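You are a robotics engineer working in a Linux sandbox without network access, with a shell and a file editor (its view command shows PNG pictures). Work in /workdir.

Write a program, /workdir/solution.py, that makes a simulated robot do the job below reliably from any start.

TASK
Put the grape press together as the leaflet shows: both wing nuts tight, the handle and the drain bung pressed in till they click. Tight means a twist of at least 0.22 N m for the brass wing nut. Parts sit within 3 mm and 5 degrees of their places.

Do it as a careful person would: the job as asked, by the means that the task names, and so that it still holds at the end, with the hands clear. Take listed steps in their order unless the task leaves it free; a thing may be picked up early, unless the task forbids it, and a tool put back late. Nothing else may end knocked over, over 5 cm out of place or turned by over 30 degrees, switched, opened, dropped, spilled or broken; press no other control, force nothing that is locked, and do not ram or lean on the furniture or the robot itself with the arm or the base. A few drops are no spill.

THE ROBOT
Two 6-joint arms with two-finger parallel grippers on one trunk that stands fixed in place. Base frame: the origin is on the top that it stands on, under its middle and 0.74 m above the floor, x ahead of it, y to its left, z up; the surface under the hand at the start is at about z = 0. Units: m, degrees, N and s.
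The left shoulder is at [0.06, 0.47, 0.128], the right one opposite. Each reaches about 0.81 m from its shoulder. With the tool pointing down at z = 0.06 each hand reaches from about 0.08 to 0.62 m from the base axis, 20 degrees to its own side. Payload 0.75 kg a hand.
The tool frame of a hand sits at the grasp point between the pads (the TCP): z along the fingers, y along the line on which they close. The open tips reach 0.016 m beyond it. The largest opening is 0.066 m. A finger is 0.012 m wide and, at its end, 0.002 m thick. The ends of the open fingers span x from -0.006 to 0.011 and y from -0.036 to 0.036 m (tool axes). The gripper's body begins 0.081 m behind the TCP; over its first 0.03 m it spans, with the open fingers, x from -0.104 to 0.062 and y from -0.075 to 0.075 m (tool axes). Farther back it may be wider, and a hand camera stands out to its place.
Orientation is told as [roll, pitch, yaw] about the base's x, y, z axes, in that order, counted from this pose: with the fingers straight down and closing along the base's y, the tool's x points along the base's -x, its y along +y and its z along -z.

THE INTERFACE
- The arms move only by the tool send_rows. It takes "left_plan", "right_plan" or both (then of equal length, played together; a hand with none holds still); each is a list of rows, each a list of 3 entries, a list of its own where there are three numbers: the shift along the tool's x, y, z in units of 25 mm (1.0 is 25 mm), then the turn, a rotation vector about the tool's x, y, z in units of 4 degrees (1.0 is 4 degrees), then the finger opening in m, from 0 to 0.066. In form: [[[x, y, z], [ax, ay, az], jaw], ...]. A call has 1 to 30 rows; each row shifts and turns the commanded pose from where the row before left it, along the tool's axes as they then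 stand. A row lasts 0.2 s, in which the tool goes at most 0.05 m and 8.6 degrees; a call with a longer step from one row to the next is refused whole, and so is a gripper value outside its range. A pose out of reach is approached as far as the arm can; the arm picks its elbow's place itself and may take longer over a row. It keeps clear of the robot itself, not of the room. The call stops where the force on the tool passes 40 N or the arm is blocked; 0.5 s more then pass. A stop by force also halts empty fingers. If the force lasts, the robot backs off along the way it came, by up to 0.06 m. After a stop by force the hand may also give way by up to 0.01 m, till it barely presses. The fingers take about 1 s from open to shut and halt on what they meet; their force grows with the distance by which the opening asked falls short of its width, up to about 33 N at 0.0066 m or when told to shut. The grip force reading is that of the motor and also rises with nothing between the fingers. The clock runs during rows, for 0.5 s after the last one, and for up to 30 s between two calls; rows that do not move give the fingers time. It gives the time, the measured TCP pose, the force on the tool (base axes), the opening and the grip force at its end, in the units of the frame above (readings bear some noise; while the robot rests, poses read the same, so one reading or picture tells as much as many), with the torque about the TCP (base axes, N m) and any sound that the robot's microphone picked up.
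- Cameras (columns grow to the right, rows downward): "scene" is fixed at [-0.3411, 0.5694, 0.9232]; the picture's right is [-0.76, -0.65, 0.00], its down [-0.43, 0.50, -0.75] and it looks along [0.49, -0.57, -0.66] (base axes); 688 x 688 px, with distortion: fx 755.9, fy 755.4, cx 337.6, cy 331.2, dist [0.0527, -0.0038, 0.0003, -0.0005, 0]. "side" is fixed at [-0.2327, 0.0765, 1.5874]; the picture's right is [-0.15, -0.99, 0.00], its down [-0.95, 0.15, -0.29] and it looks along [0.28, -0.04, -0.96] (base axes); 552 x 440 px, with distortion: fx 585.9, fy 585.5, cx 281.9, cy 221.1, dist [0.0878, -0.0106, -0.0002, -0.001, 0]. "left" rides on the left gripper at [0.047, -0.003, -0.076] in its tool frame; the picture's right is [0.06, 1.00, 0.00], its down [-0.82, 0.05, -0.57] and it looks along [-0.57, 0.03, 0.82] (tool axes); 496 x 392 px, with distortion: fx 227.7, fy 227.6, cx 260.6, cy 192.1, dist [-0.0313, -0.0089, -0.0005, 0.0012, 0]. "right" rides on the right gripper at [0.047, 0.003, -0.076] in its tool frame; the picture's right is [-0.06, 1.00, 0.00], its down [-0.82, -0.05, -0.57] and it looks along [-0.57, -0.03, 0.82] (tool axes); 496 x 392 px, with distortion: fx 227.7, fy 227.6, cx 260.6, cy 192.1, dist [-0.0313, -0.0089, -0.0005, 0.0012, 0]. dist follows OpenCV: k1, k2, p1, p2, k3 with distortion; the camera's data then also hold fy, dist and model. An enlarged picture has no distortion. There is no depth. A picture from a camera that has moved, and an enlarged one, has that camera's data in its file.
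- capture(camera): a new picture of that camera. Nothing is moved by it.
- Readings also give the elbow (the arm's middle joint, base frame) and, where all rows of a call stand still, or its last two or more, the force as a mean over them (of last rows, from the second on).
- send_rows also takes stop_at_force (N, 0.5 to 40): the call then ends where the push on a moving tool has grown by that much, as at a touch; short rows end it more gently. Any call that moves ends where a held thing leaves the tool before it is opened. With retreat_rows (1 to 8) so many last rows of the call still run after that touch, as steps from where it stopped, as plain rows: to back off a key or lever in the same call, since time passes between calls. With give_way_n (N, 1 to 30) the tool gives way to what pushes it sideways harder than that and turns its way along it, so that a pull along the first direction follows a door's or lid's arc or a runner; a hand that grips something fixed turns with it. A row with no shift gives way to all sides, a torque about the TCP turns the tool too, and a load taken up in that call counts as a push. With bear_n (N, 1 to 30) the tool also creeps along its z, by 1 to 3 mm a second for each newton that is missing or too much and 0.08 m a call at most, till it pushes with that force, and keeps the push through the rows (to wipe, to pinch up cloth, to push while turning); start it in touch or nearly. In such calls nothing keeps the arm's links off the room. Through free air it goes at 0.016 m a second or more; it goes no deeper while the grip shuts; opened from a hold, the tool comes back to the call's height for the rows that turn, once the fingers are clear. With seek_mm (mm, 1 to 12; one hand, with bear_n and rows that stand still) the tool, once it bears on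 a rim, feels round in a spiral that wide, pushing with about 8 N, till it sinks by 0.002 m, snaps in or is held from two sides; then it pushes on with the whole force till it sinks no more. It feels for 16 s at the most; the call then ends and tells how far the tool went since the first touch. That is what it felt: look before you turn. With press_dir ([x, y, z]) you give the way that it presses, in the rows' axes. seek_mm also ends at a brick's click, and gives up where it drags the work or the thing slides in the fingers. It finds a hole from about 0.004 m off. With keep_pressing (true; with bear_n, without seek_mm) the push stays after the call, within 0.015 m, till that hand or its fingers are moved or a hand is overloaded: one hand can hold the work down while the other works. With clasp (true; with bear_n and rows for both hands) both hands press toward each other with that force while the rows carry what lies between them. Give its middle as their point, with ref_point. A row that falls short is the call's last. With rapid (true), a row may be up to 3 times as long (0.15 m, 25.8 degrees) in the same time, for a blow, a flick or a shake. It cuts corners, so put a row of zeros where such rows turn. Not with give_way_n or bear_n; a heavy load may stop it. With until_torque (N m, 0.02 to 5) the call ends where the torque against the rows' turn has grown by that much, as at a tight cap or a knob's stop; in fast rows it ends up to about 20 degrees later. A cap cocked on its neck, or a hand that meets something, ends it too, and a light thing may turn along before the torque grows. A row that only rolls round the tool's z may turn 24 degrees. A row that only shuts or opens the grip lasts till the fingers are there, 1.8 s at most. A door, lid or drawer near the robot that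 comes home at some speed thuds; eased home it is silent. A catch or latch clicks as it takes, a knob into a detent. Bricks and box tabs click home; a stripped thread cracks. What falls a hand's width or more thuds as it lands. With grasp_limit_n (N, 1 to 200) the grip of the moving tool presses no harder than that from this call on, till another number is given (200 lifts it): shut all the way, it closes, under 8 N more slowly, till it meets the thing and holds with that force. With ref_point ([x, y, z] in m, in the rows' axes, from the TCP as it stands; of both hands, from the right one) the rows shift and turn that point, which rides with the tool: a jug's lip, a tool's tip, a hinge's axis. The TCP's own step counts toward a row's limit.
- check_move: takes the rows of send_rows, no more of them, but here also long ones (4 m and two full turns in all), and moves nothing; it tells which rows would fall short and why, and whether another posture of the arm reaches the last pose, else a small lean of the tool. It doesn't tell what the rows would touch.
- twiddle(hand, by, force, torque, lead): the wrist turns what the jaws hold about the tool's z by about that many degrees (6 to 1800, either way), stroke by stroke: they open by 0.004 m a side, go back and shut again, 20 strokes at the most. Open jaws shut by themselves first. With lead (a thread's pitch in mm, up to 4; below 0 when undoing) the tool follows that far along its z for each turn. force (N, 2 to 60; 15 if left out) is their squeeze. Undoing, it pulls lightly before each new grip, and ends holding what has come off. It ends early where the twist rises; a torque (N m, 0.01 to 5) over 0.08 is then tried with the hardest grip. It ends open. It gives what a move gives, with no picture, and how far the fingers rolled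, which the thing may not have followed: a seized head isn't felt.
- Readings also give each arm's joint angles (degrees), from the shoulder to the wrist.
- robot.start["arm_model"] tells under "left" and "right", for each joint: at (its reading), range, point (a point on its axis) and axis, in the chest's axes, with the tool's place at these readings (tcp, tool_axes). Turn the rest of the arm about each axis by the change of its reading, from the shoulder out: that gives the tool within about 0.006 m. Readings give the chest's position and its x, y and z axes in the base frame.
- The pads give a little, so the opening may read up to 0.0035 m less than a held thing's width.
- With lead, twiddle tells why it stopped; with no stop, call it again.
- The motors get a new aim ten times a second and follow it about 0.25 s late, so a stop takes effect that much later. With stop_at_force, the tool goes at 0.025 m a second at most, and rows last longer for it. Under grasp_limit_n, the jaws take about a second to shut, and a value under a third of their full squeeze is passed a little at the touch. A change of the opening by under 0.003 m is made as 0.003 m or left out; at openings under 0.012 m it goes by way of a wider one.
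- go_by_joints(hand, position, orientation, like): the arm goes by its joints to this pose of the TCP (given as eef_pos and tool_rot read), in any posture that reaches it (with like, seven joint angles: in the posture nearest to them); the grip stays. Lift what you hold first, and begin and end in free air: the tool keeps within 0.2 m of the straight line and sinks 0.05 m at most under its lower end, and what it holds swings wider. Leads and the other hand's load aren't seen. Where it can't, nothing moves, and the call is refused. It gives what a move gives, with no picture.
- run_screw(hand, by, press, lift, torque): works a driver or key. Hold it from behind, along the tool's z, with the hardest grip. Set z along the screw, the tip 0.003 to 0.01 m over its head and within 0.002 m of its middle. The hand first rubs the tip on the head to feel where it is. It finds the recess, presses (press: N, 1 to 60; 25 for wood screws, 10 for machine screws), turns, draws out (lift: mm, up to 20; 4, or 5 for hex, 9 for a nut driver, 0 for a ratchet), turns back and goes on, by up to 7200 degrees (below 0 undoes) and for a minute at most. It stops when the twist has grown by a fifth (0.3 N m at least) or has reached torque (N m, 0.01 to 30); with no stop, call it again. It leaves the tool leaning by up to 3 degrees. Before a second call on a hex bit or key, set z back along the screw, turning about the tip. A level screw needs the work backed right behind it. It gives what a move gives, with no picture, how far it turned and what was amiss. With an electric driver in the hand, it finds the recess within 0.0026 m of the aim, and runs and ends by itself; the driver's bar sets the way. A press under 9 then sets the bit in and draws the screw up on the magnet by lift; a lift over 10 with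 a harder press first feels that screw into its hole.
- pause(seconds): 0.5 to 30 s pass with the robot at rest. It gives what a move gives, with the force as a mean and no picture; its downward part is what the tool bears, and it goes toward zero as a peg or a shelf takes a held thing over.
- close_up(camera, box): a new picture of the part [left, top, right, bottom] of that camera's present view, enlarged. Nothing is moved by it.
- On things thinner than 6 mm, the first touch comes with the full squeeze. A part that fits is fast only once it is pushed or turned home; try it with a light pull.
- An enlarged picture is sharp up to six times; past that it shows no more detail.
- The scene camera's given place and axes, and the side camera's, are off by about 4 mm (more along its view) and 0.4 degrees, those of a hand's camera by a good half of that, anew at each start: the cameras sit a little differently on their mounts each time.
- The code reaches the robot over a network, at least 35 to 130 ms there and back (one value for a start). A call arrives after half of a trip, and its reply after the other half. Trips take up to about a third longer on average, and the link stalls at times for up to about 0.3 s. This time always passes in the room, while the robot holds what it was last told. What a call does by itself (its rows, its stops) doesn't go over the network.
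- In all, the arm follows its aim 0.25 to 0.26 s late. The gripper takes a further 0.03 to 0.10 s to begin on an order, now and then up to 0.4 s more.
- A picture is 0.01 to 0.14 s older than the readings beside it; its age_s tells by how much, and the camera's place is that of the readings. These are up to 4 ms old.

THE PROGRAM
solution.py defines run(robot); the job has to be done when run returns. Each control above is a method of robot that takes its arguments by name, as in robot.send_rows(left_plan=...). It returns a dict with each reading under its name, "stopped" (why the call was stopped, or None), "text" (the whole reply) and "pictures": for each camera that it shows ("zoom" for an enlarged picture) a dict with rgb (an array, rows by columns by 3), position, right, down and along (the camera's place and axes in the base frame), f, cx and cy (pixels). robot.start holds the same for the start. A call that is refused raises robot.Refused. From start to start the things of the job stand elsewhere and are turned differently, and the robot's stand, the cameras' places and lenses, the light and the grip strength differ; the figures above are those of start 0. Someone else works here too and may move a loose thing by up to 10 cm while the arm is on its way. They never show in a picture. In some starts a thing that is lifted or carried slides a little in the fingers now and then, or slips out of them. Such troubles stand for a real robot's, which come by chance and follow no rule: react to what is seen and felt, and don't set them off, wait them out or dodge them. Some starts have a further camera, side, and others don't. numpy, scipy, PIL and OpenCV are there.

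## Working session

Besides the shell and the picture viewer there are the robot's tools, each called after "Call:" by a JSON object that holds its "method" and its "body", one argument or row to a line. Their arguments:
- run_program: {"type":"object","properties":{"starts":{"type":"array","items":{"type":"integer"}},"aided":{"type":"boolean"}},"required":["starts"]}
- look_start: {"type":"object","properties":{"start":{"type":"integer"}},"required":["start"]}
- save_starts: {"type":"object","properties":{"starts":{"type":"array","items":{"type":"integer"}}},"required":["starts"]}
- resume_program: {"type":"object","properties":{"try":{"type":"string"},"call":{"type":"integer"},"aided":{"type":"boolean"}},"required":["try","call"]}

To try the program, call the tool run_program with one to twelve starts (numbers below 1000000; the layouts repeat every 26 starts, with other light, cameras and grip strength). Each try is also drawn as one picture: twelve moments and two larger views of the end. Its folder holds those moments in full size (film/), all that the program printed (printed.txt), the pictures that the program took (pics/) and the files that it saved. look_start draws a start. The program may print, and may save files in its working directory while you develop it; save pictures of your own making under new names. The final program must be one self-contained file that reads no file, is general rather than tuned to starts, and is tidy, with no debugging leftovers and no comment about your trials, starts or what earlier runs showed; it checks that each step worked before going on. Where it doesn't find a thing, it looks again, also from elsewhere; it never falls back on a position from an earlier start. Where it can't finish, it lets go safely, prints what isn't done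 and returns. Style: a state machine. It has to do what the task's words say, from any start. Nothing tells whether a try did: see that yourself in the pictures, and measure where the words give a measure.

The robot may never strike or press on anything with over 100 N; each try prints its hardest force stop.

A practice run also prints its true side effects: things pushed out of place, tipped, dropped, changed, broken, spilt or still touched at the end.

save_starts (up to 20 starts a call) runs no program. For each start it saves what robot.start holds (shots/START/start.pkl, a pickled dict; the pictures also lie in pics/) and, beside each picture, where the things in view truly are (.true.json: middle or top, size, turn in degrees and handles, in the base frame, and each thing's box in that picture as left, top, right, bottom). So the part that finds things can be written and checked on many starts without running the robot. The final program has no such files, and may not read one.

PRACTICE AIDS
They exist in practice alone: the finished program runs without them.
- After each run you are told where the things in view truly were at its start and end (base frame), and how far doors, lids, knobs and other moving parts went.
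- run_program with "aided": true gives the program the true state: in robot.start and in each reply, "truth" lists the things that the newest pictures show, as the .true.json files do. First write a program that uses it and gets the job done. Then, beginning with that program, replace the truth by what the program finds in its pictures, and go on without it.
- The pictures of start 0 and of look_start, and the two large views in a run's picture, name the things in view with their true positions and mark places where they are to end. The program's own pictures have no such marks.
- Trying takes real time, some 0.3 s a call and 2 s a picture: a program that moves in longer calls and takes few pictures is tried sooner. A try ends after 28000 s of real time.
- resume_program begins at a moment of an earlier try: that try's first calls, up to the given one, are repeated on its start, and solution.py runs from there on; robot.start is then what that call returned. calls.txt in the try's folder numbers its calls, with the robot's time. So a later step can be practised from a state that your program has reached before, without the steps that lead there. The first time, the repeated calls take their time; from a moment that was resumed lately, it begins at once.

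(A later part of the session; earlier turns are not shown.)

```bash
cd /workdir; wc -l src/*; cat src/k_job.py
```

```text
   118 src/a_geom.py
   145 src/b_mesh.py
   281 src/c_parts.py
   340 src/d_vision.py
   354 src/e_arm.py
   173 src/f_space.py
   184 src/g_find.py
   138 src/h_cell.py
   214 src/i_plan.py
   235 src/j_hands.py
   638 src/k_job.py
  2820 total


# ---------------------------------------------------------------- the state machine

SEATS = SLOTS + [HOOP_SEAT, TOP_SEAT, FOLLOWER_SEAT, BEAM_SEAT] + NUT_SEATS + [HANDLE_SEAT, BUNG_SEAT]
SEARCH_STEPS = [(0, 0), (0, 0)] + [(r * math.cos(2.4 * k), r * math.sin(2.4 * k)) for k, r in enumerate(np.linspace(1.2, 3, 10))]
LEDGES = [(STAVE, STAVE_TOP_Z), (BEAM, SHOULDER_Z + 16)]      # parts of the press on which a dropped part may land
TIGHT = 0.22        # N m
PATIENCE = 15       # setbacks and detours at one seat


class Job(Hands):
    """Each state is a method that returns the next state."""

    def __init__(self, robot):
        super().__init__(robot)
        self.state, self.seat, self.plan, self.finished = "look", None, None, []
        self.setbacks = self.mishaps = self.pressings = self.alignings = 0
        self.lean = np.zeros(3)

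    def step(self):
        try:
            self.state = getattr(self, self.state)()
        except (Setback, Stopped, self.robot.Refused) as trouble:
            print(f"Setback in {self.state}: {trouble}"[:70])
            LOG('SETBACK', self.state, self.seat and self.seat.name, str(trouble)[:60], [f.name for f in traceback.extract_tb(trouble.__traceback__)][2:5])  #D
            self.setbacks += 1
            self.state = "recover" if self.setbacks < PATIENCE + 6 else "done" if self.state == "stop" else "stop"

    def open_seats(self):
        return [seat for seat in SEATS if seat not in self.finished]

    @property
    def part(self):
        """The part that is at the present seat."""
        return next((thing for thing in self.things if thing.seat is self.seat), None)

    def seated_pose(self, part):
        """The pose that a part has when it is home, turned as near as may be to the one it has."""
        T = self.base.T @ part.seat.T
        if part.kind is NUT or not part.kind.turns:
            return T @ flat_pose(0, 0, yaw_of(inverse(T) @ part.T))
        return min(part.kind.alike(T), key=lambda T: norm(offset(T, part.T)[3:]))

    def look(self):
        self.rise()
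        self.go_high(self.arms[1], self.home(self.arms[1]))
        self.survey(SURVEY_SPOTS)
        for arm in self.arms:
            arm.white = np.median([picture.white for picture in self.pictures if picture.arm is arm], 0)
        self.find_base()
        for arm in self.arms:
            self.calibrate(arm)
            self.go_high(arm, self.home(arm))
        self.find_things()
        LOG('found', [(t.kind.name, t.centre.round(3).tolist()) for t in self.things if t.kind is not STAVE])  #D
        SAVE(self, 'found')  #D
        return "choose"

    def choose(self):
        seats = self.open_seats()
        if self.alignings:
            return "align"
        if not seats or self.setbacks > PATIENCE:
            return "stop"
        if self.lost:
            return "search"
        self.seat, self.plan = seats[0], None
        if self.part:
            return "reach_nut" if self.seat.kind is NUT else "press"
        if not self.loose(self.seat.kind):
            raise Setback(f"no {self.seat.kind.name} was found")
        for seat in seats:
            for thing in self.loose(seat.kind) if seat.kind is not self.seat.kind else ():
                if self.crowds(thing) if seat is BEAM_SEAT else self.will_be_shut_in(thing):
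                    self.plan, _ = self.relay(thing, self.leaves(seat, self.solids(thing)), self.spots, 8)
                    if self.plan:
                        return "take"
        self.plan, leaves = self.share_out([seat for seat in seats if seat.kind is self.seat.kind])
        thing, cost = self.plan.thing, self.plan.cost
        least = cheapest(leaves).cost + cheapest(self.takes(thing)).cost
        for tight in (False, True):
            if cost > max(6, least + (9 if tight else 2)):
                first, both = self.relay(thing, leaves, self.tight_spots if tight else self.spots)
                if first and both + 2 < cost:
                    self.plan, cost = first, both
        if self.plan.cost >= NEVER:
            self.plan = self.pick_up(thing, self.takes(thing))
        if self.plan.cost >= NEVER:
            self.lose(thing, thing.centre)
            raise Setback(f"no way to take the {thing.kind.name}")
        return "take"

    def take(self):
        plan = self.plan
        arm, thing, grip = plan.arm, plan.thing, plan.grip
        LOG('==', self.seat.name if plan.rest is None else 'relay ' + plan.thing.kind.name, plan.arm.hand, 'grip', plan.thing.kind.grips.index(plan.grip), plan.cost, plan.take.T[:3, 3], plan.leave.T is not None and plan.leave.T[:3, 3])  #D
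        thing.failures.update({(arm, grip): 1.0, arm: 0.5})
        balls = carried_balls(thing.kind, inverse(grip.T), grip.width)
        if any_path(arm, plan.take.lifted, plan.leave.lifted, balls, self.solids(thing)) is None:
            self.attempts[self.seat, arm, grip] += 2 * (plan.rest is None)
            raise Setback(f"no free path for the {thing.kind.name}")
        self.mishaps = 0
        self.grasp(arm, thing, grip, plan.take)
        self.attempts[self.seat, arm, grip] += plan.rest is None
        return self.errand()

    def errand(self):
        """The state that deals with the part in the hand."""
        return "set_aside" if self.plan.leave.T is None or self.mishaps > 2 else "insert" if self.plan.rest is None else "put_down"

    def has_slid(self):
        """Looks at the held part, and tells whether it sits too far off for the plan to hold good."""
        self.see_hold(self.arm)
        slip = offset(self.plan.grip.T, inverse(self.hold))
        return norm(slip[:3]) > 8 * MM or norm(slip[3:]) > 10 * DEG

    def put_down(self):
        arm, stop = self.plan.arm, self.plan.leave
        for arrived in (False, True):
            with contextlib.suppress(Setback):
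                if self.has_slid():
                    return "set_aside"
            if not arrived:
                self.go(arm, self.posture_for(arm, raised(stop.T, LIFT), stop.lifted))
        self.bring(arm, raised(stop.T, 5 * MM), 0.3)
        left = self.bring(arm, raised(stop.T, -4 * MM), 0.12, learn=False)
        LOG('down', left * 1e3)  #D
        self.let_go(arm, self.plan.grip.opening)
        self.plan.thing.T = self.plan.rest
        self.plan.thing.failures.clear()
        self.setbacks += 1
        return "choose"

    def insert(self):
        arm, stop, seat = self.plan.arm, self.plan.leave, self.seat
        in_base = inverse(self.base.T) @ stop.T
        path = self.route(arm, stop.lifted)
        path = path[:self.open_view(arm, path) + 1]
        arm.clicked, self.pressings, drifts = False, 0, []
        for step in SEARCH_STEPS:
            self.travel(arm, path)
            if self.has_slid() or seat.kind is NUT and arm.width < 37.5 * MM:
                return "replan"
            self.go(arm, self.posture_for(arm, raised(stop.T, seat.lift), stop.lifted))
            goal = self.see_press(arm, stop.T[:3, 3] if seat.kind in (NUT, BUNG) else None) @ in_base
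            goal = pose(goal[:3, 3], stop.T[:3, :3])
            aside = np.r_[step, 0] * MM - 0.8 * np.mean(drifts or [0], 0)
            if (self.plug if seat is BUNG_SEAT else self.lower)(arm, seat, goal, aside):
                return "start_thread" if seat.kind is NUT else "release"
            if seat.kind is STAVE:
                drifts.append((arm.tool @ self.hold - goal)[:3, 3] * (1, 1, 0) - aside)
            self.bring(arm, raised(goal, seat.lift), 0.3, learn=False)
            path = self.route(arm, path[-1])
        self.mishaps += 3
        raise Setback(f"the {seat.name} does not go in")

    def replan(self):
        """Suits the way into the seat to how the part now sits in the fingers."""
        plan = self.plan
        plan.grip = plan.grip.at(inverse(self.hold))
        stop = self.leave(plan.arm, plan.grip, self.seat, self.solids(self.held))
        LOG('replan', stop.cost)  #D
        if stop.cost > 6 or self.seat.kind is NUT:
            return "set_aside"
        plan.leave = stop
        return "insert"

    def lower(self, arm, seat, goal, aside):
        """Lowers the held part past each height at which it may catch; tells whether it got all the way down."""
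        points = place(self.hold, seat.kind.balls[:, :3])
        err = lambda: f6(offset(goal, arm.tool @ self.hold))  #D
        over = raised(shifted(goal, aside), seat.gates[0] + 3 * MM) @ inverse(self.hold)
        for again in range(4):
            if again:
                self.bring(arm, raised(goal, seat.lift + 6 * MM), 0.3)
            if arm.settle(over, points, 0.6 * MM, *((5, 0.15) if seat.kind is NUT else ())) < 2.1 * MM:
                break
        LOG('over', err())  #D
        for gate in seat.gates:
            if gate is not seat.gates[0]:
                self.bring(arm, raised(goal, gate + 3 * MM), 0.25, learn=False)
                LOG('above %.0f' % (gate * 1e3), err())  #D
            if not self.pass_gate(arm, seat, shifted(raised(goal, gate), aside)):
                return False
        if seat.slide:
            return True
        if seat is FOLLOWER_SEAT:
            self.bring(arm, raised(goal, 4 * MM), 0.2, learn=False)
            arm.settle(raised(goal, 2 * MM) @ inverse(self.hold), points, 0.8 * MM, 2)
            return self.bring(arm, raised(goal, -1 * MM), 0.12, learn=False) < 5 * MM
        if seat is BEAM_SEAT:
            return self.slide_beam_on(arm, goal)
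        left = self.bring(arm, raised(goal, -3 * MM), 0.2, learn=False) - 3 * MM
        LOG('down', err())  #D
        return left < 4 * MM or seat.clicks

    def slide_beam_on(self, arm, goal):
        """Lets the beam down in steps; tells whether both of its ends follow, as they do with both studs in their holes."""
        height = self.height_over(arm, goal)
        while height > BEAM_SEAT.gates[0] - 9 * MM:
            self.bring(arm, raised(goal, height - 6 * MM), 0.15, learn=False)
            self.see_hold(arm)
            before, height = height, self.height_over(arm, goal)
            LOG('step', (height - BEAM_SEAT.gates[0]) * 1e3, f6(offset(goal, arm.tool @ self.hold)))  #D
            if height > before - 2 * MM:
                return False
        for step in np.linspace(height, -3 * MM, 4)[1:]:
            if self.bring(arm, raised(goal, step), 0.2, learn=False) > 6 * MM:
                break
        LOG('down', f6(offset(goal, arm.tool @ self.hold)))  #D
        return True

    def pass_gate(self, arm, seat, gate):
        """Works the held part down past the pose `gate`, swaying it where it catches."""
        err = lambda: f6(offset(gate, arm.tool @ self.hold))  #D
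< truncated lines 260-393 >
...tool, arm.tool)))  #D
        arm.set_jaw(grip.opening)
        self.line(arm, arm.tool @ pose(-Z * BACK_OFF), 0.4)
        return "choose"

    def way_to_press(self, part):
        """The arm, the grip and the stop with which to press a part home where it stands highest."""
        home, solids, ways = self.seated_pose(part), self.solids(part), []
        for arm, grip in itertools.product(self.arms, part.kind.presses):
            point = place(grip.T, grip.pinch)
            rises = [(T, (place(part.T @ inverse(home) @ T, point) - place(T, point))[2]) for T in part.kind.alike(home)]
            most = max(rise for _, rise in rises)
            poses = [T for T, rise in rises if rise > most - 1.5 * MM]
            surcharge = grip.cost + self.attempts[self.seat, arm, grip]
            ways.append((arm, grip, best_stop(arm, grip, poses, max(0.0, most) + LIFT, solids, grip.opening, surcharge, 0.01)))
        return min(ways, key=lambda way: way[2].cost)

    def press(self):
        """Presses the part down with the shut fingertips, or with a grip on it."""
        part = self.part
        arm, grip, stop = self.way_to_press(part)
        if stop.cost >= NEVER:
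            part.seat = None if self.setbacks > 1 else part.seat
            raise Setback(f"no way to press the {part.kind.name}")
        LOG('press', arm.hand, part.kind.presses.index(grip), stop.cost, stop.at / DEG)  #D
        self.attempts[self.seat, arm, grip] += 0.3
        arm.clicked, before = self.arm.clicked, part.T
        self.move(arm, stop.lifted, grip.opening)
        self.open_to_look(arm)
        self.refit_in_seat(arm, part)
        if abs(part.T[2, 3] - before[2, 3]) > 8 * MM:
            return "check"
        arm.set_jaw(grip.opening)
        home = stop.T @ grip.T
        tool = shifted(home, place(part.T @ inverse(self.seated_pose(part)) @ home, grip.pinch) - place(home, grip.pinch))
        self.line(arm, raised(tool, 5 * MM))
        arm.settle(raised(tool, 0 if grip.width else 4 * MM), grip.pinch[None])
        arm.set_jaw(0)
        self.pressings += 1
        with contextlib.suppress(Stopped):
            if self.seat.clicks:
                self.press_to_click(arm, tool, grip.pinch)
            else:
                self.push_down(arm, tool, grip.pinch, (tool - home)[2, 3] + 4 * MM)
        arm.push = None
        if grip.width:
            arm.follow([arm.q, arm.q], learn=False, relax=False)
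            arm.set_jaw(grip.opening)
        self.line(arm, raised(tool, LIFT), learn=False)
        self.open_to_look(arm)
        return "check"

    def push_down(self, arm, tool, tip, depth):
        """Lowers the tool step by step for as long as the part under it gives way, swaying it where it catches."""
        for down in np.linspace(0, depth, 2 + int(depth / 0.01))[1:]:
            aim = raised(tool, -down)
            self.line(arm, aim, 0.15, learn=False)
            LOG('push', down * 1e3, f6(offset(aim, arm.tool)), 'w', arm.width * 1e3)  #D
            if (arm.tool - aim)[2, 3] > 9 * MM:
                arm.push = -UP * 4, tip
                arm.sway_to(raised(aim, (arm.tool - aim)[2, 3] - 2 * MM), tip, 4.5 * MM)
                arm.push = None
                LOG('swayed', f6(offset(aim, arm.tool)))  #D
                if (arm.tool - aim)[2, 3] > 9 * MM:
                    break

    def press_to_click(self, arm, tool, tip):
        self.line(arm, raised(tool, -1 * MM), 0.12, learn=False)
        q = arm.solve(tool, arm.q)
        for force in (range(6, 34, 3), (9, 18, 27, 36), (10, 25, 44))[min(self.pressings - 1, 2)]:
            arm.push = -UP * force, tip
            arm.track(np.array([q, q]), learn=False, relax=False, sinking=True)
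            LOG(force, (place(arm.tool, tip) - place(tool, tip)) * 1e3, arm.force)  #D
            if arm.clicked:
                break

    # wing nuts

    def start_thread(self):
        """Gives the nut on its stud a first half turn, unless the hand leans too much for that, and lets it go."""
        arm, nut = self.arm, self.held
        upright = arm.tool[2, 2] < -math.cos(7 * DEG)
        self.lean_on(arm, 2)
        axis, before = place(arm.tool, self.hold[:3, 3]), arm.q[5]
        if upright:
            arm.roll(STROKE, 10 * DEG)
        self.let_go(arm, OPEN, 0 if upright else NUT_BACK_OFF)
        nut.seat, nut.T = self.seat, flat_pose(*axis[:2], yaw_of(nut.T), axis[2])
        if not upright:
            return "reach_nut"
        arm.roll(before - arm.q[5], 20 * DEG)
        return "screw"

    def over_nut(self, arm, nut):
        """The posture in which a stroke begins: upright, or leaning a little where the arm is stretched."""
        T = flat_pose(*nut.T[:2, 3], yaw_of(nut.T), nut.T[2, 3])
        pinch, outward = place(T, Z * 13 * MM), unit((T[:3, 3] - arm.shoulder) * (1, 1, 0))
        for lean in range(5):
            leaning = pose(pinch, turn(np.cross(outward, UP) * lean * DEG)) @ pose(-pinch)
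            found = [q for alike in NUT.alike(T) for q in arm.postures(leaning @ alike @ NUT.grips[0].T) if q[4] > 0]
            if found and (found[0][2] > 50 * DEG or lean == 4):
                return min(found, key=lambda q: q[5])
        raise Setback("the wing nut is out of reach")

    def reach_nut(self):
        nut = self.part
        arm = min(self.arms, key=lambda arm: abs(norm(nut.T[:2, 3] - arm.shoulder[:2]) - 0.4))
        q = self.over_nut(arm, nut)
        self.move(arm, arm.solve(arm.forward(q) @ pose(-Z * NUT_BACK_OFF * 1.5), q), OPEN)
        return "screw"

    def screw(self):
        arm, nut = self.arm, self.part
        friction, heights = [], []
        for _ in range(24):
            known = nut.T
            self.refit(arm, nut, 1.5, 1.0)
            if heights and norm((nut.T - known)[:2, 3]) > 4 * MM:
                nut.T = pose(known[:3, 3], nut.T[:3, :3])
                raise Setback("the hand has been pushed off the wing nut")
            heights.append(nut.T[2, 3] - self.seated_pose(nut)[2, 3])
            LOG('nut', f6(offset(self.seated_pose(nut), nut.T)))  #D
            if len(heights) > 9 and min(heights[-2:]) > max(heights[-10:-6]) - 1 * MM:
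                break
            q = self.over_nut(arm, nut)
            arm.follow([arm.q, q], 0.6)
            loose = heights[-1] > self.seat.slide - 2.5 * MM
            arm.settle(arm.forward(q), tolerance=1.0 * MM, tries=6 if loose else 2, height=0.3)
            arm.set_jaw(0)
            if arm.width < 0.034:
                raise Setback("the fingers missed the wings")
            if heights[-1] > self.seat.slide - 1.2 * MM:
                self.lean_on(arm, 2)
            before = arm.q[5]
            stopped = arm.roll(min(STROKE, JOINT_MAX[5] - arm.reading[5]), 10 * DEG, until_torque=0.15)
            LOG('rolled %.0f' % ((arm.q[5] - before) / DEG), 'twist', arm.twist, arm.force, 'w', arm.width * 1e3, 'q3', arm.q[2] / DEG)  #D
            twist = self.tighten(arm) - np.median(friction or [0.1]) if stopped else 0.0
            friction += [] if stopped else [arm.twist]
            nut.T = spun(nut.T, nut.T[:3, 3], before - arm.q[5])
            arm.set_jaw(OPEN)
            if twist > TIGHT + 0.04:
                self.refit(arm, nut, 1.5, 1.0)
                LOG('tight', twist, f6(offset(self.seated_pose(nut), nut.T)))  #D
                if nut.T[2, 3] - self.seated_pose(nut)[2, 3] < 2.5 * MM:
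                    nut.T = self.seated_pose(nut)
                    self.line(arm, arm.tool @ pose(-Z * NUT_BACK_OFF), 0.4)
                    return self.finish()
            arm.roll(before - arm.q[5], 20 * DEG)
        raise Setback(f"the {self.seat.name} does not get tight")

    def tighten(self, arm):
        """Turns on in small steps while the twist grows, and tells the most that it came to."""
        twists = [-1.0]
        for _ in range(9):
            arm.roll(2 * DEG, 1 * DEG)
            twists.append(arm.twist)
            if twists[-1] > 2 * TIGHT or TIGHT < twists[-1] < max(twists[:-1]) + 0.01:
                break
        LOG('twists', np.array(twists[1:]), arm.width * 1e3)  #D
        return max(twists)

    # setbacks

    def recover(self):
        """Gets the hand clear, and goes on with what it holds or sets that aside."""
        arm = self.arm
        arm.push = None
        if not self.things:
            return "look"
        if self.held:
            arm.set_jaw(0)
            SNAP(self, 'held')  #D
            if arm.width < 2 * MM or arm.dropped:
                self.lose(self.held, arm.tool[:3, 3])
        if not self.held:
            if arm.jaw < arm.width - 1.5 * MM:
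                arm.set_jaw(arm.width + 8 * MM)
            self.back_off(arm, -arm.tool[:3, 2])
            SNAP(self, 'recover')  #D
            return "choose"
        self.mishaps += 1
        T, seat = arm.tool @ self.hold, self.base.T @ self.seat.T
        depth = seat[2, 3] + self.seat.slide + self.seat.lift - T[2, 3]
        if norm((T - seat)[:2, 3]) < 15 * MM and depth > 0:
            self.bring(arm, raised(T, depth), 0.25, learn=False)
        else:
            self.back_off(arm, UP)
        return self.errand()

    def set_aside(self):
        """Finds the held part a free place on the bench; where the hand is in the way, it is let go from just above."""
        arm, thing, options = self.arm, self.held, []
        kind, grip, solids = thing.kind, self.plan.grip.at(inverse(self.hold)), self.solids(thing)
        handy = arm.shoulder[:2] + (0.28, -0.1 * arm.side) + np.random.uniform(-0.05, 0.05, 2)
        for rise, (rank, (rest, tip)) in itertools.product(np.array([0, 6, 14, 26]) * MM, enumerate(kind.set_downs)):
            if not clears_bench(kind, grip, raised(rest @ tip, rise)):
                continue
            spots = sorted(self.spots(thing, (rest, tip), 0.025), key=lambda spot: norm(spot[0][:2, 3] - handy))
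            surcharge = rank + 3 * (rest is not kind.rests[0]) + rise / 0.003
            for index, (T, _) in enumerate(spots[:200]):
                stop = best_stop(arm, grip, kind.alike(raised(T @ tip, rise)), LIFT, solids, grip.opening, surcharge)
                options.append(Transfer(arm, thing, grip, Stop(0, lifted=arm.q), stop, T))
                if cheapest(options).leave.cost < 1.5 + index / 20:
                    break
            if options and cheapest(options).leave.cost < 6:
                break
        if not options or cheapest(options).cost >= NEVER:
            raise Setback(f"no place for the {kind.name}")
        self.plan, self.mishaps = cheapest(options), 0
        LOG('aside', self.plan.leave.cost, self.plan.leave.T[:3, 3])  #D
        return "put_down"

    def search(self):
        """Looks for a lost thing around where it was last seen, then all over the bench."""
        thing, near = self.lost[0]
        for arm in self.arms:
            self.move(arm, self.home(arm), OPEN)
        rounds, guesses, self.pictures = [(SURVEY_SPOTS, BENCH)], [], []
        if near is not None:
            rounds.insert(0, ([near[:2] + 0.09 * d[:2] for d in around(4)], (near[:2] - 0.2, near[:2] + 0.2)))
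            guesses = [thing.T] + self.seat.way_down(self.base.T @ self.seat.T) * (thing.kind is self.seat.kind)
        for targets, area in rounds:
            self.survey(np.add(targets, np.random.uniform(-0.03, 0.03, np.shape(targets))))
            KEEP(self, thing, near)  #D
            poses = self.likely_poses(thing.kind, area) + guesses
            while poses:
                apart = [norm((place(T, thing.kind.centre) - place(poses[0], thing.kind.centre))[:2]) for T in poses]
                if self.confirm(thing, [T for T, distance in zip(poses, apart) if distance < 0.015]):
                    return "choose"
                poses = [T for T, distance in zip(poses, apart) if distance >= 0.015]
            guesses = []
        self.setbacks += 3
        raise Setback(f"the {thing.kind.name} is not to be found")

    def likely_poses(self, kind, area):
        """Where the present pictures seem to show a stray part: on an area of the bench, or on top of the press."""
        views, middle, poses = [self.view(picture) for picture in self.pictures], self.base.T[:2, 3], []
        ledges = [z * MM for other, z in LEDGES if any(thing.seat for thing in self.all(other))]
        for level, bounds in [(0.0, area)] + [(z, (middle - 0.12, middle + 0.12)) for z in ledges]:
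            survey = Survey(views, bounds)
            for other in self.things:
                if not level or other.kind is kind or not (other.seat or other is self.base):
                    survey.explain(other.kind.mesh, other.T)
            found = survey.find(kind, [raised(rest, level) for rest in kind.all_rests])
            LOG('search', kind.name, level, [(round(score, 2), place(T, kind.centre), T[:3, 2]) for score, T in found if score])  #D
            poses += [T for score, T in found if score > (0.4 if level else 0.2)]
        return poses

    def confirm(self, thing, poses):
        """Looks closely whether a lost thing lies in one of some poses at one place, or askew there, and notes it if so."""
        guess, fit = Thing(thing.kind, poses[0]), Fit(poses[0])
        arm = self.arm = self.arms[int(guess.centre[1] < 0)]
        if self.hover(arm, guess.centre):
            flipped = [spun(T, place(T, thing.kind.centre), math.pi) for T in poses[1:] if abs(T[2, 2]) < 0.7]
            fit = self.sight(arm, guess, 6, 1.5, 1.2, poses[1:] + flipped, enough=1)
            if fit.share < 0.5:
                askew = self.sight(arm, guess, 6, 7, 8 if thing.kind.radius > 0.04 else 2, poses[1:] + flipped, enough=1)
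                fit = askew if askew.share > fit.share + 0.07 else fit
        self.go_high(arm, self.home(arm))
        if fit.share < 0.4 or fit.count < 100:
            return False
        low = place(fit.T, thing.kind.mesh.corners)[:, 2].min()
        guess.T = raised(fit.T, -low * (low < 4 * MM))
        if self.seat and thing.kind is self.seat.kind and fit.T[2, 2] > 0.9:
            guess.seat = self.seat if norm((guess.centre - place(self.base.T, self.seat.T[:3, 3]))[:2]) < 6 * MM else None
        self.things.append(guess)
        self.lost.pop(0)
        return True

    def stop(self):
        """Sets down what a hand may still hold, and takes both hands clear."""
        if self.held:
            arm = self.arm
            path = arm.straight(arm.q, raised(arm.tool, -place(arm.tool @ self.hold, self.held.kind.balls[:, :3])[:, 2].min()))
            with contextlib.suppress(Stopped):
                arm.follow(path or [arm.q, arm.q], 0.15, stop_at_force=20)
            self.let_go(arm, OPEN)
        for arm in self.arms[::-1] if self.arm is self.arms[1] else self.arms:
            self.arm = arm
            self.go(arm, self.home(arm), OPEN)
        return "done"


def run(robot):
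    job = Job(robot)
    while job.state != "done":
        job.step()
    for seat in job.open_seats():
        print("Not done:", seat.name)
```

```bash
cd /workdir; sed -n 185,340p src/k_job.py
```

```text
                return False
        if seat.slide:
            return True
        if seat is FOLLOWER_SEAT:
            self.bring(arm, raised(goal, 4 * MM), 0.2, learn=False)
            arm.settle(raised(goal, 2 * MM) @ inverse(self.hold), points, 0.8 * MM, 2)
            return self.bring(arm, raised(goal, -1 * MM), 0.12, learn=False) < 5 * MM
        if seat is BEAM_SEAT:
            return self.slide_beam_on(arm, goal)
        left = self.bring(arm, raised(goal, -3 * MM), 0.2, learn=False) - 3 * MM
        LOG('down', err())  #D
        return left < 4 * MM or seat.clicks

    def slide_beam_on(self, arm, goal):
        """Lets the beam down in steps; tells whether both of its ends follow, as they do with both studs in their holes."""
        height = self.height_over(arm, goal)
        while height > BEAM_SEAT.gates[0] - 9 * MM:
            self.bring(arm, raised(goal, height - 6 * MM), 0.15, learn=False)
            self.see_hold(arm)
            before, height = height, self.height_over(arm, goal)
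            LOG('step', (height - BEAM_SEAT.gates[0]) * 1e3, f6(offset(goal, arm.tool @ self.hold)))  #D
            if height > before - 2 * MM:
                return False
        for step in np.linspace(height, -3 * MM, 4)[1:]:
            if self.bring(arm, raised(goal, step), 0.2, learn=False) > 6 * MM:
                break
        LOG('down', f6(offset(goal, arm.tool @ self.hold)))  #D
        return True

    def pass_gate(self, arm, seat, gate):
        """Works the held part down past the pose `gate`, swaying it where it catches."""
        err = lambda: f6(offset(gate, arm.tool @ self.hold))  #D
        bursts, force, sway = {STAVE: (0, 0, 0), NUT: (1, 2, 2.5 * MM)}.get(seat.kind, (3, 3, 4.5 * MM))
        self.bring(arm, raised(gate, -(5 if seat.kind is STAVE else 4) * MM), 0.12, learn=False)
        LOG('gate', err())  #D
        hold = self.hold
        for burst in range(bursts + 1):
            if bursts:
                self.see_hold(arm)
            height = self.height_over(arm, gate)
            if -3 * MM < height < -1.2 * MM:
                height = self.bring(arm, raised(gate, -7 * MM), 0.12, learn=False) - 6 * MM
                LOG('more', err())  #D
            wedged = seat is BEAM_SEAT and norm(offset(hold, self.hold)[[3, 5]]) > 1.5 * DEG
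            if height < -3 * MM or burst == bursts or wedged:
                beside = norm(offset(gate, arm.tool @ self.hold)[:2])
                return height < -3 * MM and (seat.kind is not NUT or beside < 4 * MM)
            arm.push = -UP * force, self.hold[:3, 3]
            with contextlib.suppress(Stopped):
                arm.sway_to(raised(gate, -1 * MM) @ inverse(self.hold), self.hold[:3, 3], sway, sway / 0.17 * bool(seat.kind.turns))
            arm.push = None
            LOG('sway', err())  #D

    def plug(self, arm, seat, goal, aside):
        """Feels for the spout's top beside the drain, then tries the drain; tells whether the bung sank into it."""
        rim, points = raised(goal, seat.gates[0]), place(self.hold, BUNG.balls[:, :3])

        def touch(T):
            self.bring(arm, raised(T, 5 * MM), 0.25)
            arm.settle(raised(T, 4 * MM) @ inverse(self.hold), points, 0.5 * MM, 4, 0.25)
            LOG('over', f6(offset(T, arm.tool @ self.hold)))  #D
            self.bring(arm, raised(T, -7 * MM), 0.1, learn=False)
            LOG('touch', f6(offset(T, arm.tool @ self.hold)))  #D
            return (arm.tool @ self.hold - T)[2, 3]
        beside = shifted(rim, self.base.T[:3, :3] @ (-9 * MM, 7 * MM * arm.side, 0))
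        top = touch(beside)
        self.bring(arm, raised(beside, 5 * MM), 0.25, learn=False)
        ray = rim[:3, 3] - arm.camera(arm.reading)[:3, 3]
        sank = touch(shifted(rim, aside + ray / ray[2] * top)) < -2.3 * MM
        SNAP(self, 'plug')  #D
        if sank:
            self.lean_on(arm, 6)
        return sank

    def lean_on(self, arm, force):
        """Lets the hand bear down from where it is, till its next move."""
        arm.push = -UP * force, PINCH * MM
        arm.follow([arm.q, arm.q], learn=False)
        arm.push = None

    def release(self):
        part = self.held
        self.let_go(self.arm, self.plan.grip.release)
        part.seat = self.seat
        if not self.seat.clicks:
            part.T = self.seated_pose(part)
        return "check"

    def refit_in_seat(self, arm, part):
        """Fits a part that may have come to rest anywhere on the way down to its seat."""
        self.refit(arm, part, 1.5, 1.5, 2, self.seat.way_down(self.seated_pose(part)), 0.48 if part.kind is BEAM else 0.4)

    def check(self):
        """Looks whether the part is home, and has it pressed down if it stands too high."""
        arm, part = self.arm, self.part
        self.refit_in_seat(arm, part)
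        home, points = self.seated_pose(part), part.kind.balls[:, :3]
        high = (place(part.T, points) - place(home, points))[:, 2].max()
        LOG('seated', f6(offset(home, part.T)), 'high', high * 1e3, arm.clicked)  #D
        on_a_stud = self.seat is BEAM_SEAT and high > self.seat.gates[0] - 6 * MM
        if self.pressings < (1 if on_a_stud else 4) and (high > 2.8 * MM or self.seat.clicks and not arm.clicked):
            return "press"
        if high > 2.8 * MM and not arm.clicked:
            part.seat = None
            raise Setback(f"the {self.seat.name} stands too high")
        part.T = home
        return self.finish()

    def finish(self):
        self.finished.append(self.seat)
        self.setbacks = 0
        self.alignings = 4 * (self.seat in (TOP_SEAT, FOLLOWER_SEAT, BUNG_SEAT))
        return "choose"

    def align(self):
        """Looks from high above whether the top hoop stands over the middle of the base; the staves under it can lean."""
        self.alignings -= 1
        self.lean = self.see_lean(*self.view_from_above())
        if norm(self.lean) > 1.4 * MM and self.alignings:
            return "centre"
        self.alignings = 0
        return "choose"

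    def view_from_above(self):
        """The arm and the posture from which the top hoop and both posts show best."""
        target = place(self.base.T, UP * STAVE_TOP_Z * MM)

        def cost(arm, q):
            camera = inverse(self.base.T) @ arm.camera(q - arm.offsets)
            return norm(camera[:2, 3]) / 0.03 - 4 * abs(camera[1, 0]) + arm.strain(q) + 0.1 * travel_time(arm, arm.q, q)
        return min(((arm, q) for arm in self.arms
                    for q in self.high_viewpoints(arm, target, (0.25, 0.29), slants=(0, 8, 16), aside=-22 * DEG)),
                   key=lambda view: cost(*view))

    def see_lean(self, arm, q):
        """How far the top hoop is from the base's axis."""
        top = self.all(TOP)[0]
        self.move(arm, q, OPEN)
        picture = self.close_photo(arm, place(self.base.T, np.array([(0, y, STUD_Z) for y in (POST_Y, -POST_Y)]) * MM), 0.03)
        home, view = self.fit_press(picture) @ TOP_SEAT.T, self.view(picture, self.blockers(top))
        fit = find_pose(TOP.mesh, home, spread((2, 2, 1.5), 0.4), [view])
        LOG('lean', arm.hand, (fit.T - home)[:3, 3] * 1e3, fit.share, fit.count)  #D
        SHOW('lean', view, (TOP.mesh, fit.T))  #D
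        if fit.share < 0.3 or fit.count < 100:
            raise Setback("the top hoop does not show")
        return (fit.T - home)[:3, 3] * (1, 1, 0)

    def centre(self):
        """Pinches the top hoop's rim and moves it, with the staves that lean under it, over the middle of the base."""
        top = self.all(TOP)[0]
        home, solids = top.T, self.solids(top, *self.all(STAVE))
        ways = [(arm, grip, best_stop(arm, grip, [T for T in TOP.alike(home) if abs(T[:3, 0] @ unit(self.lean)) >= least],
                                      0.005, solids, grip.opening, grip.cost + 2 * (1 - least)))
                for arm, grip in self.ways(TOP) for least in (0.8, 0)]
        arm, grip, stop = min(ways, key=lambda way: way[2].cost)
        if stop.cost >= NEVER:
```

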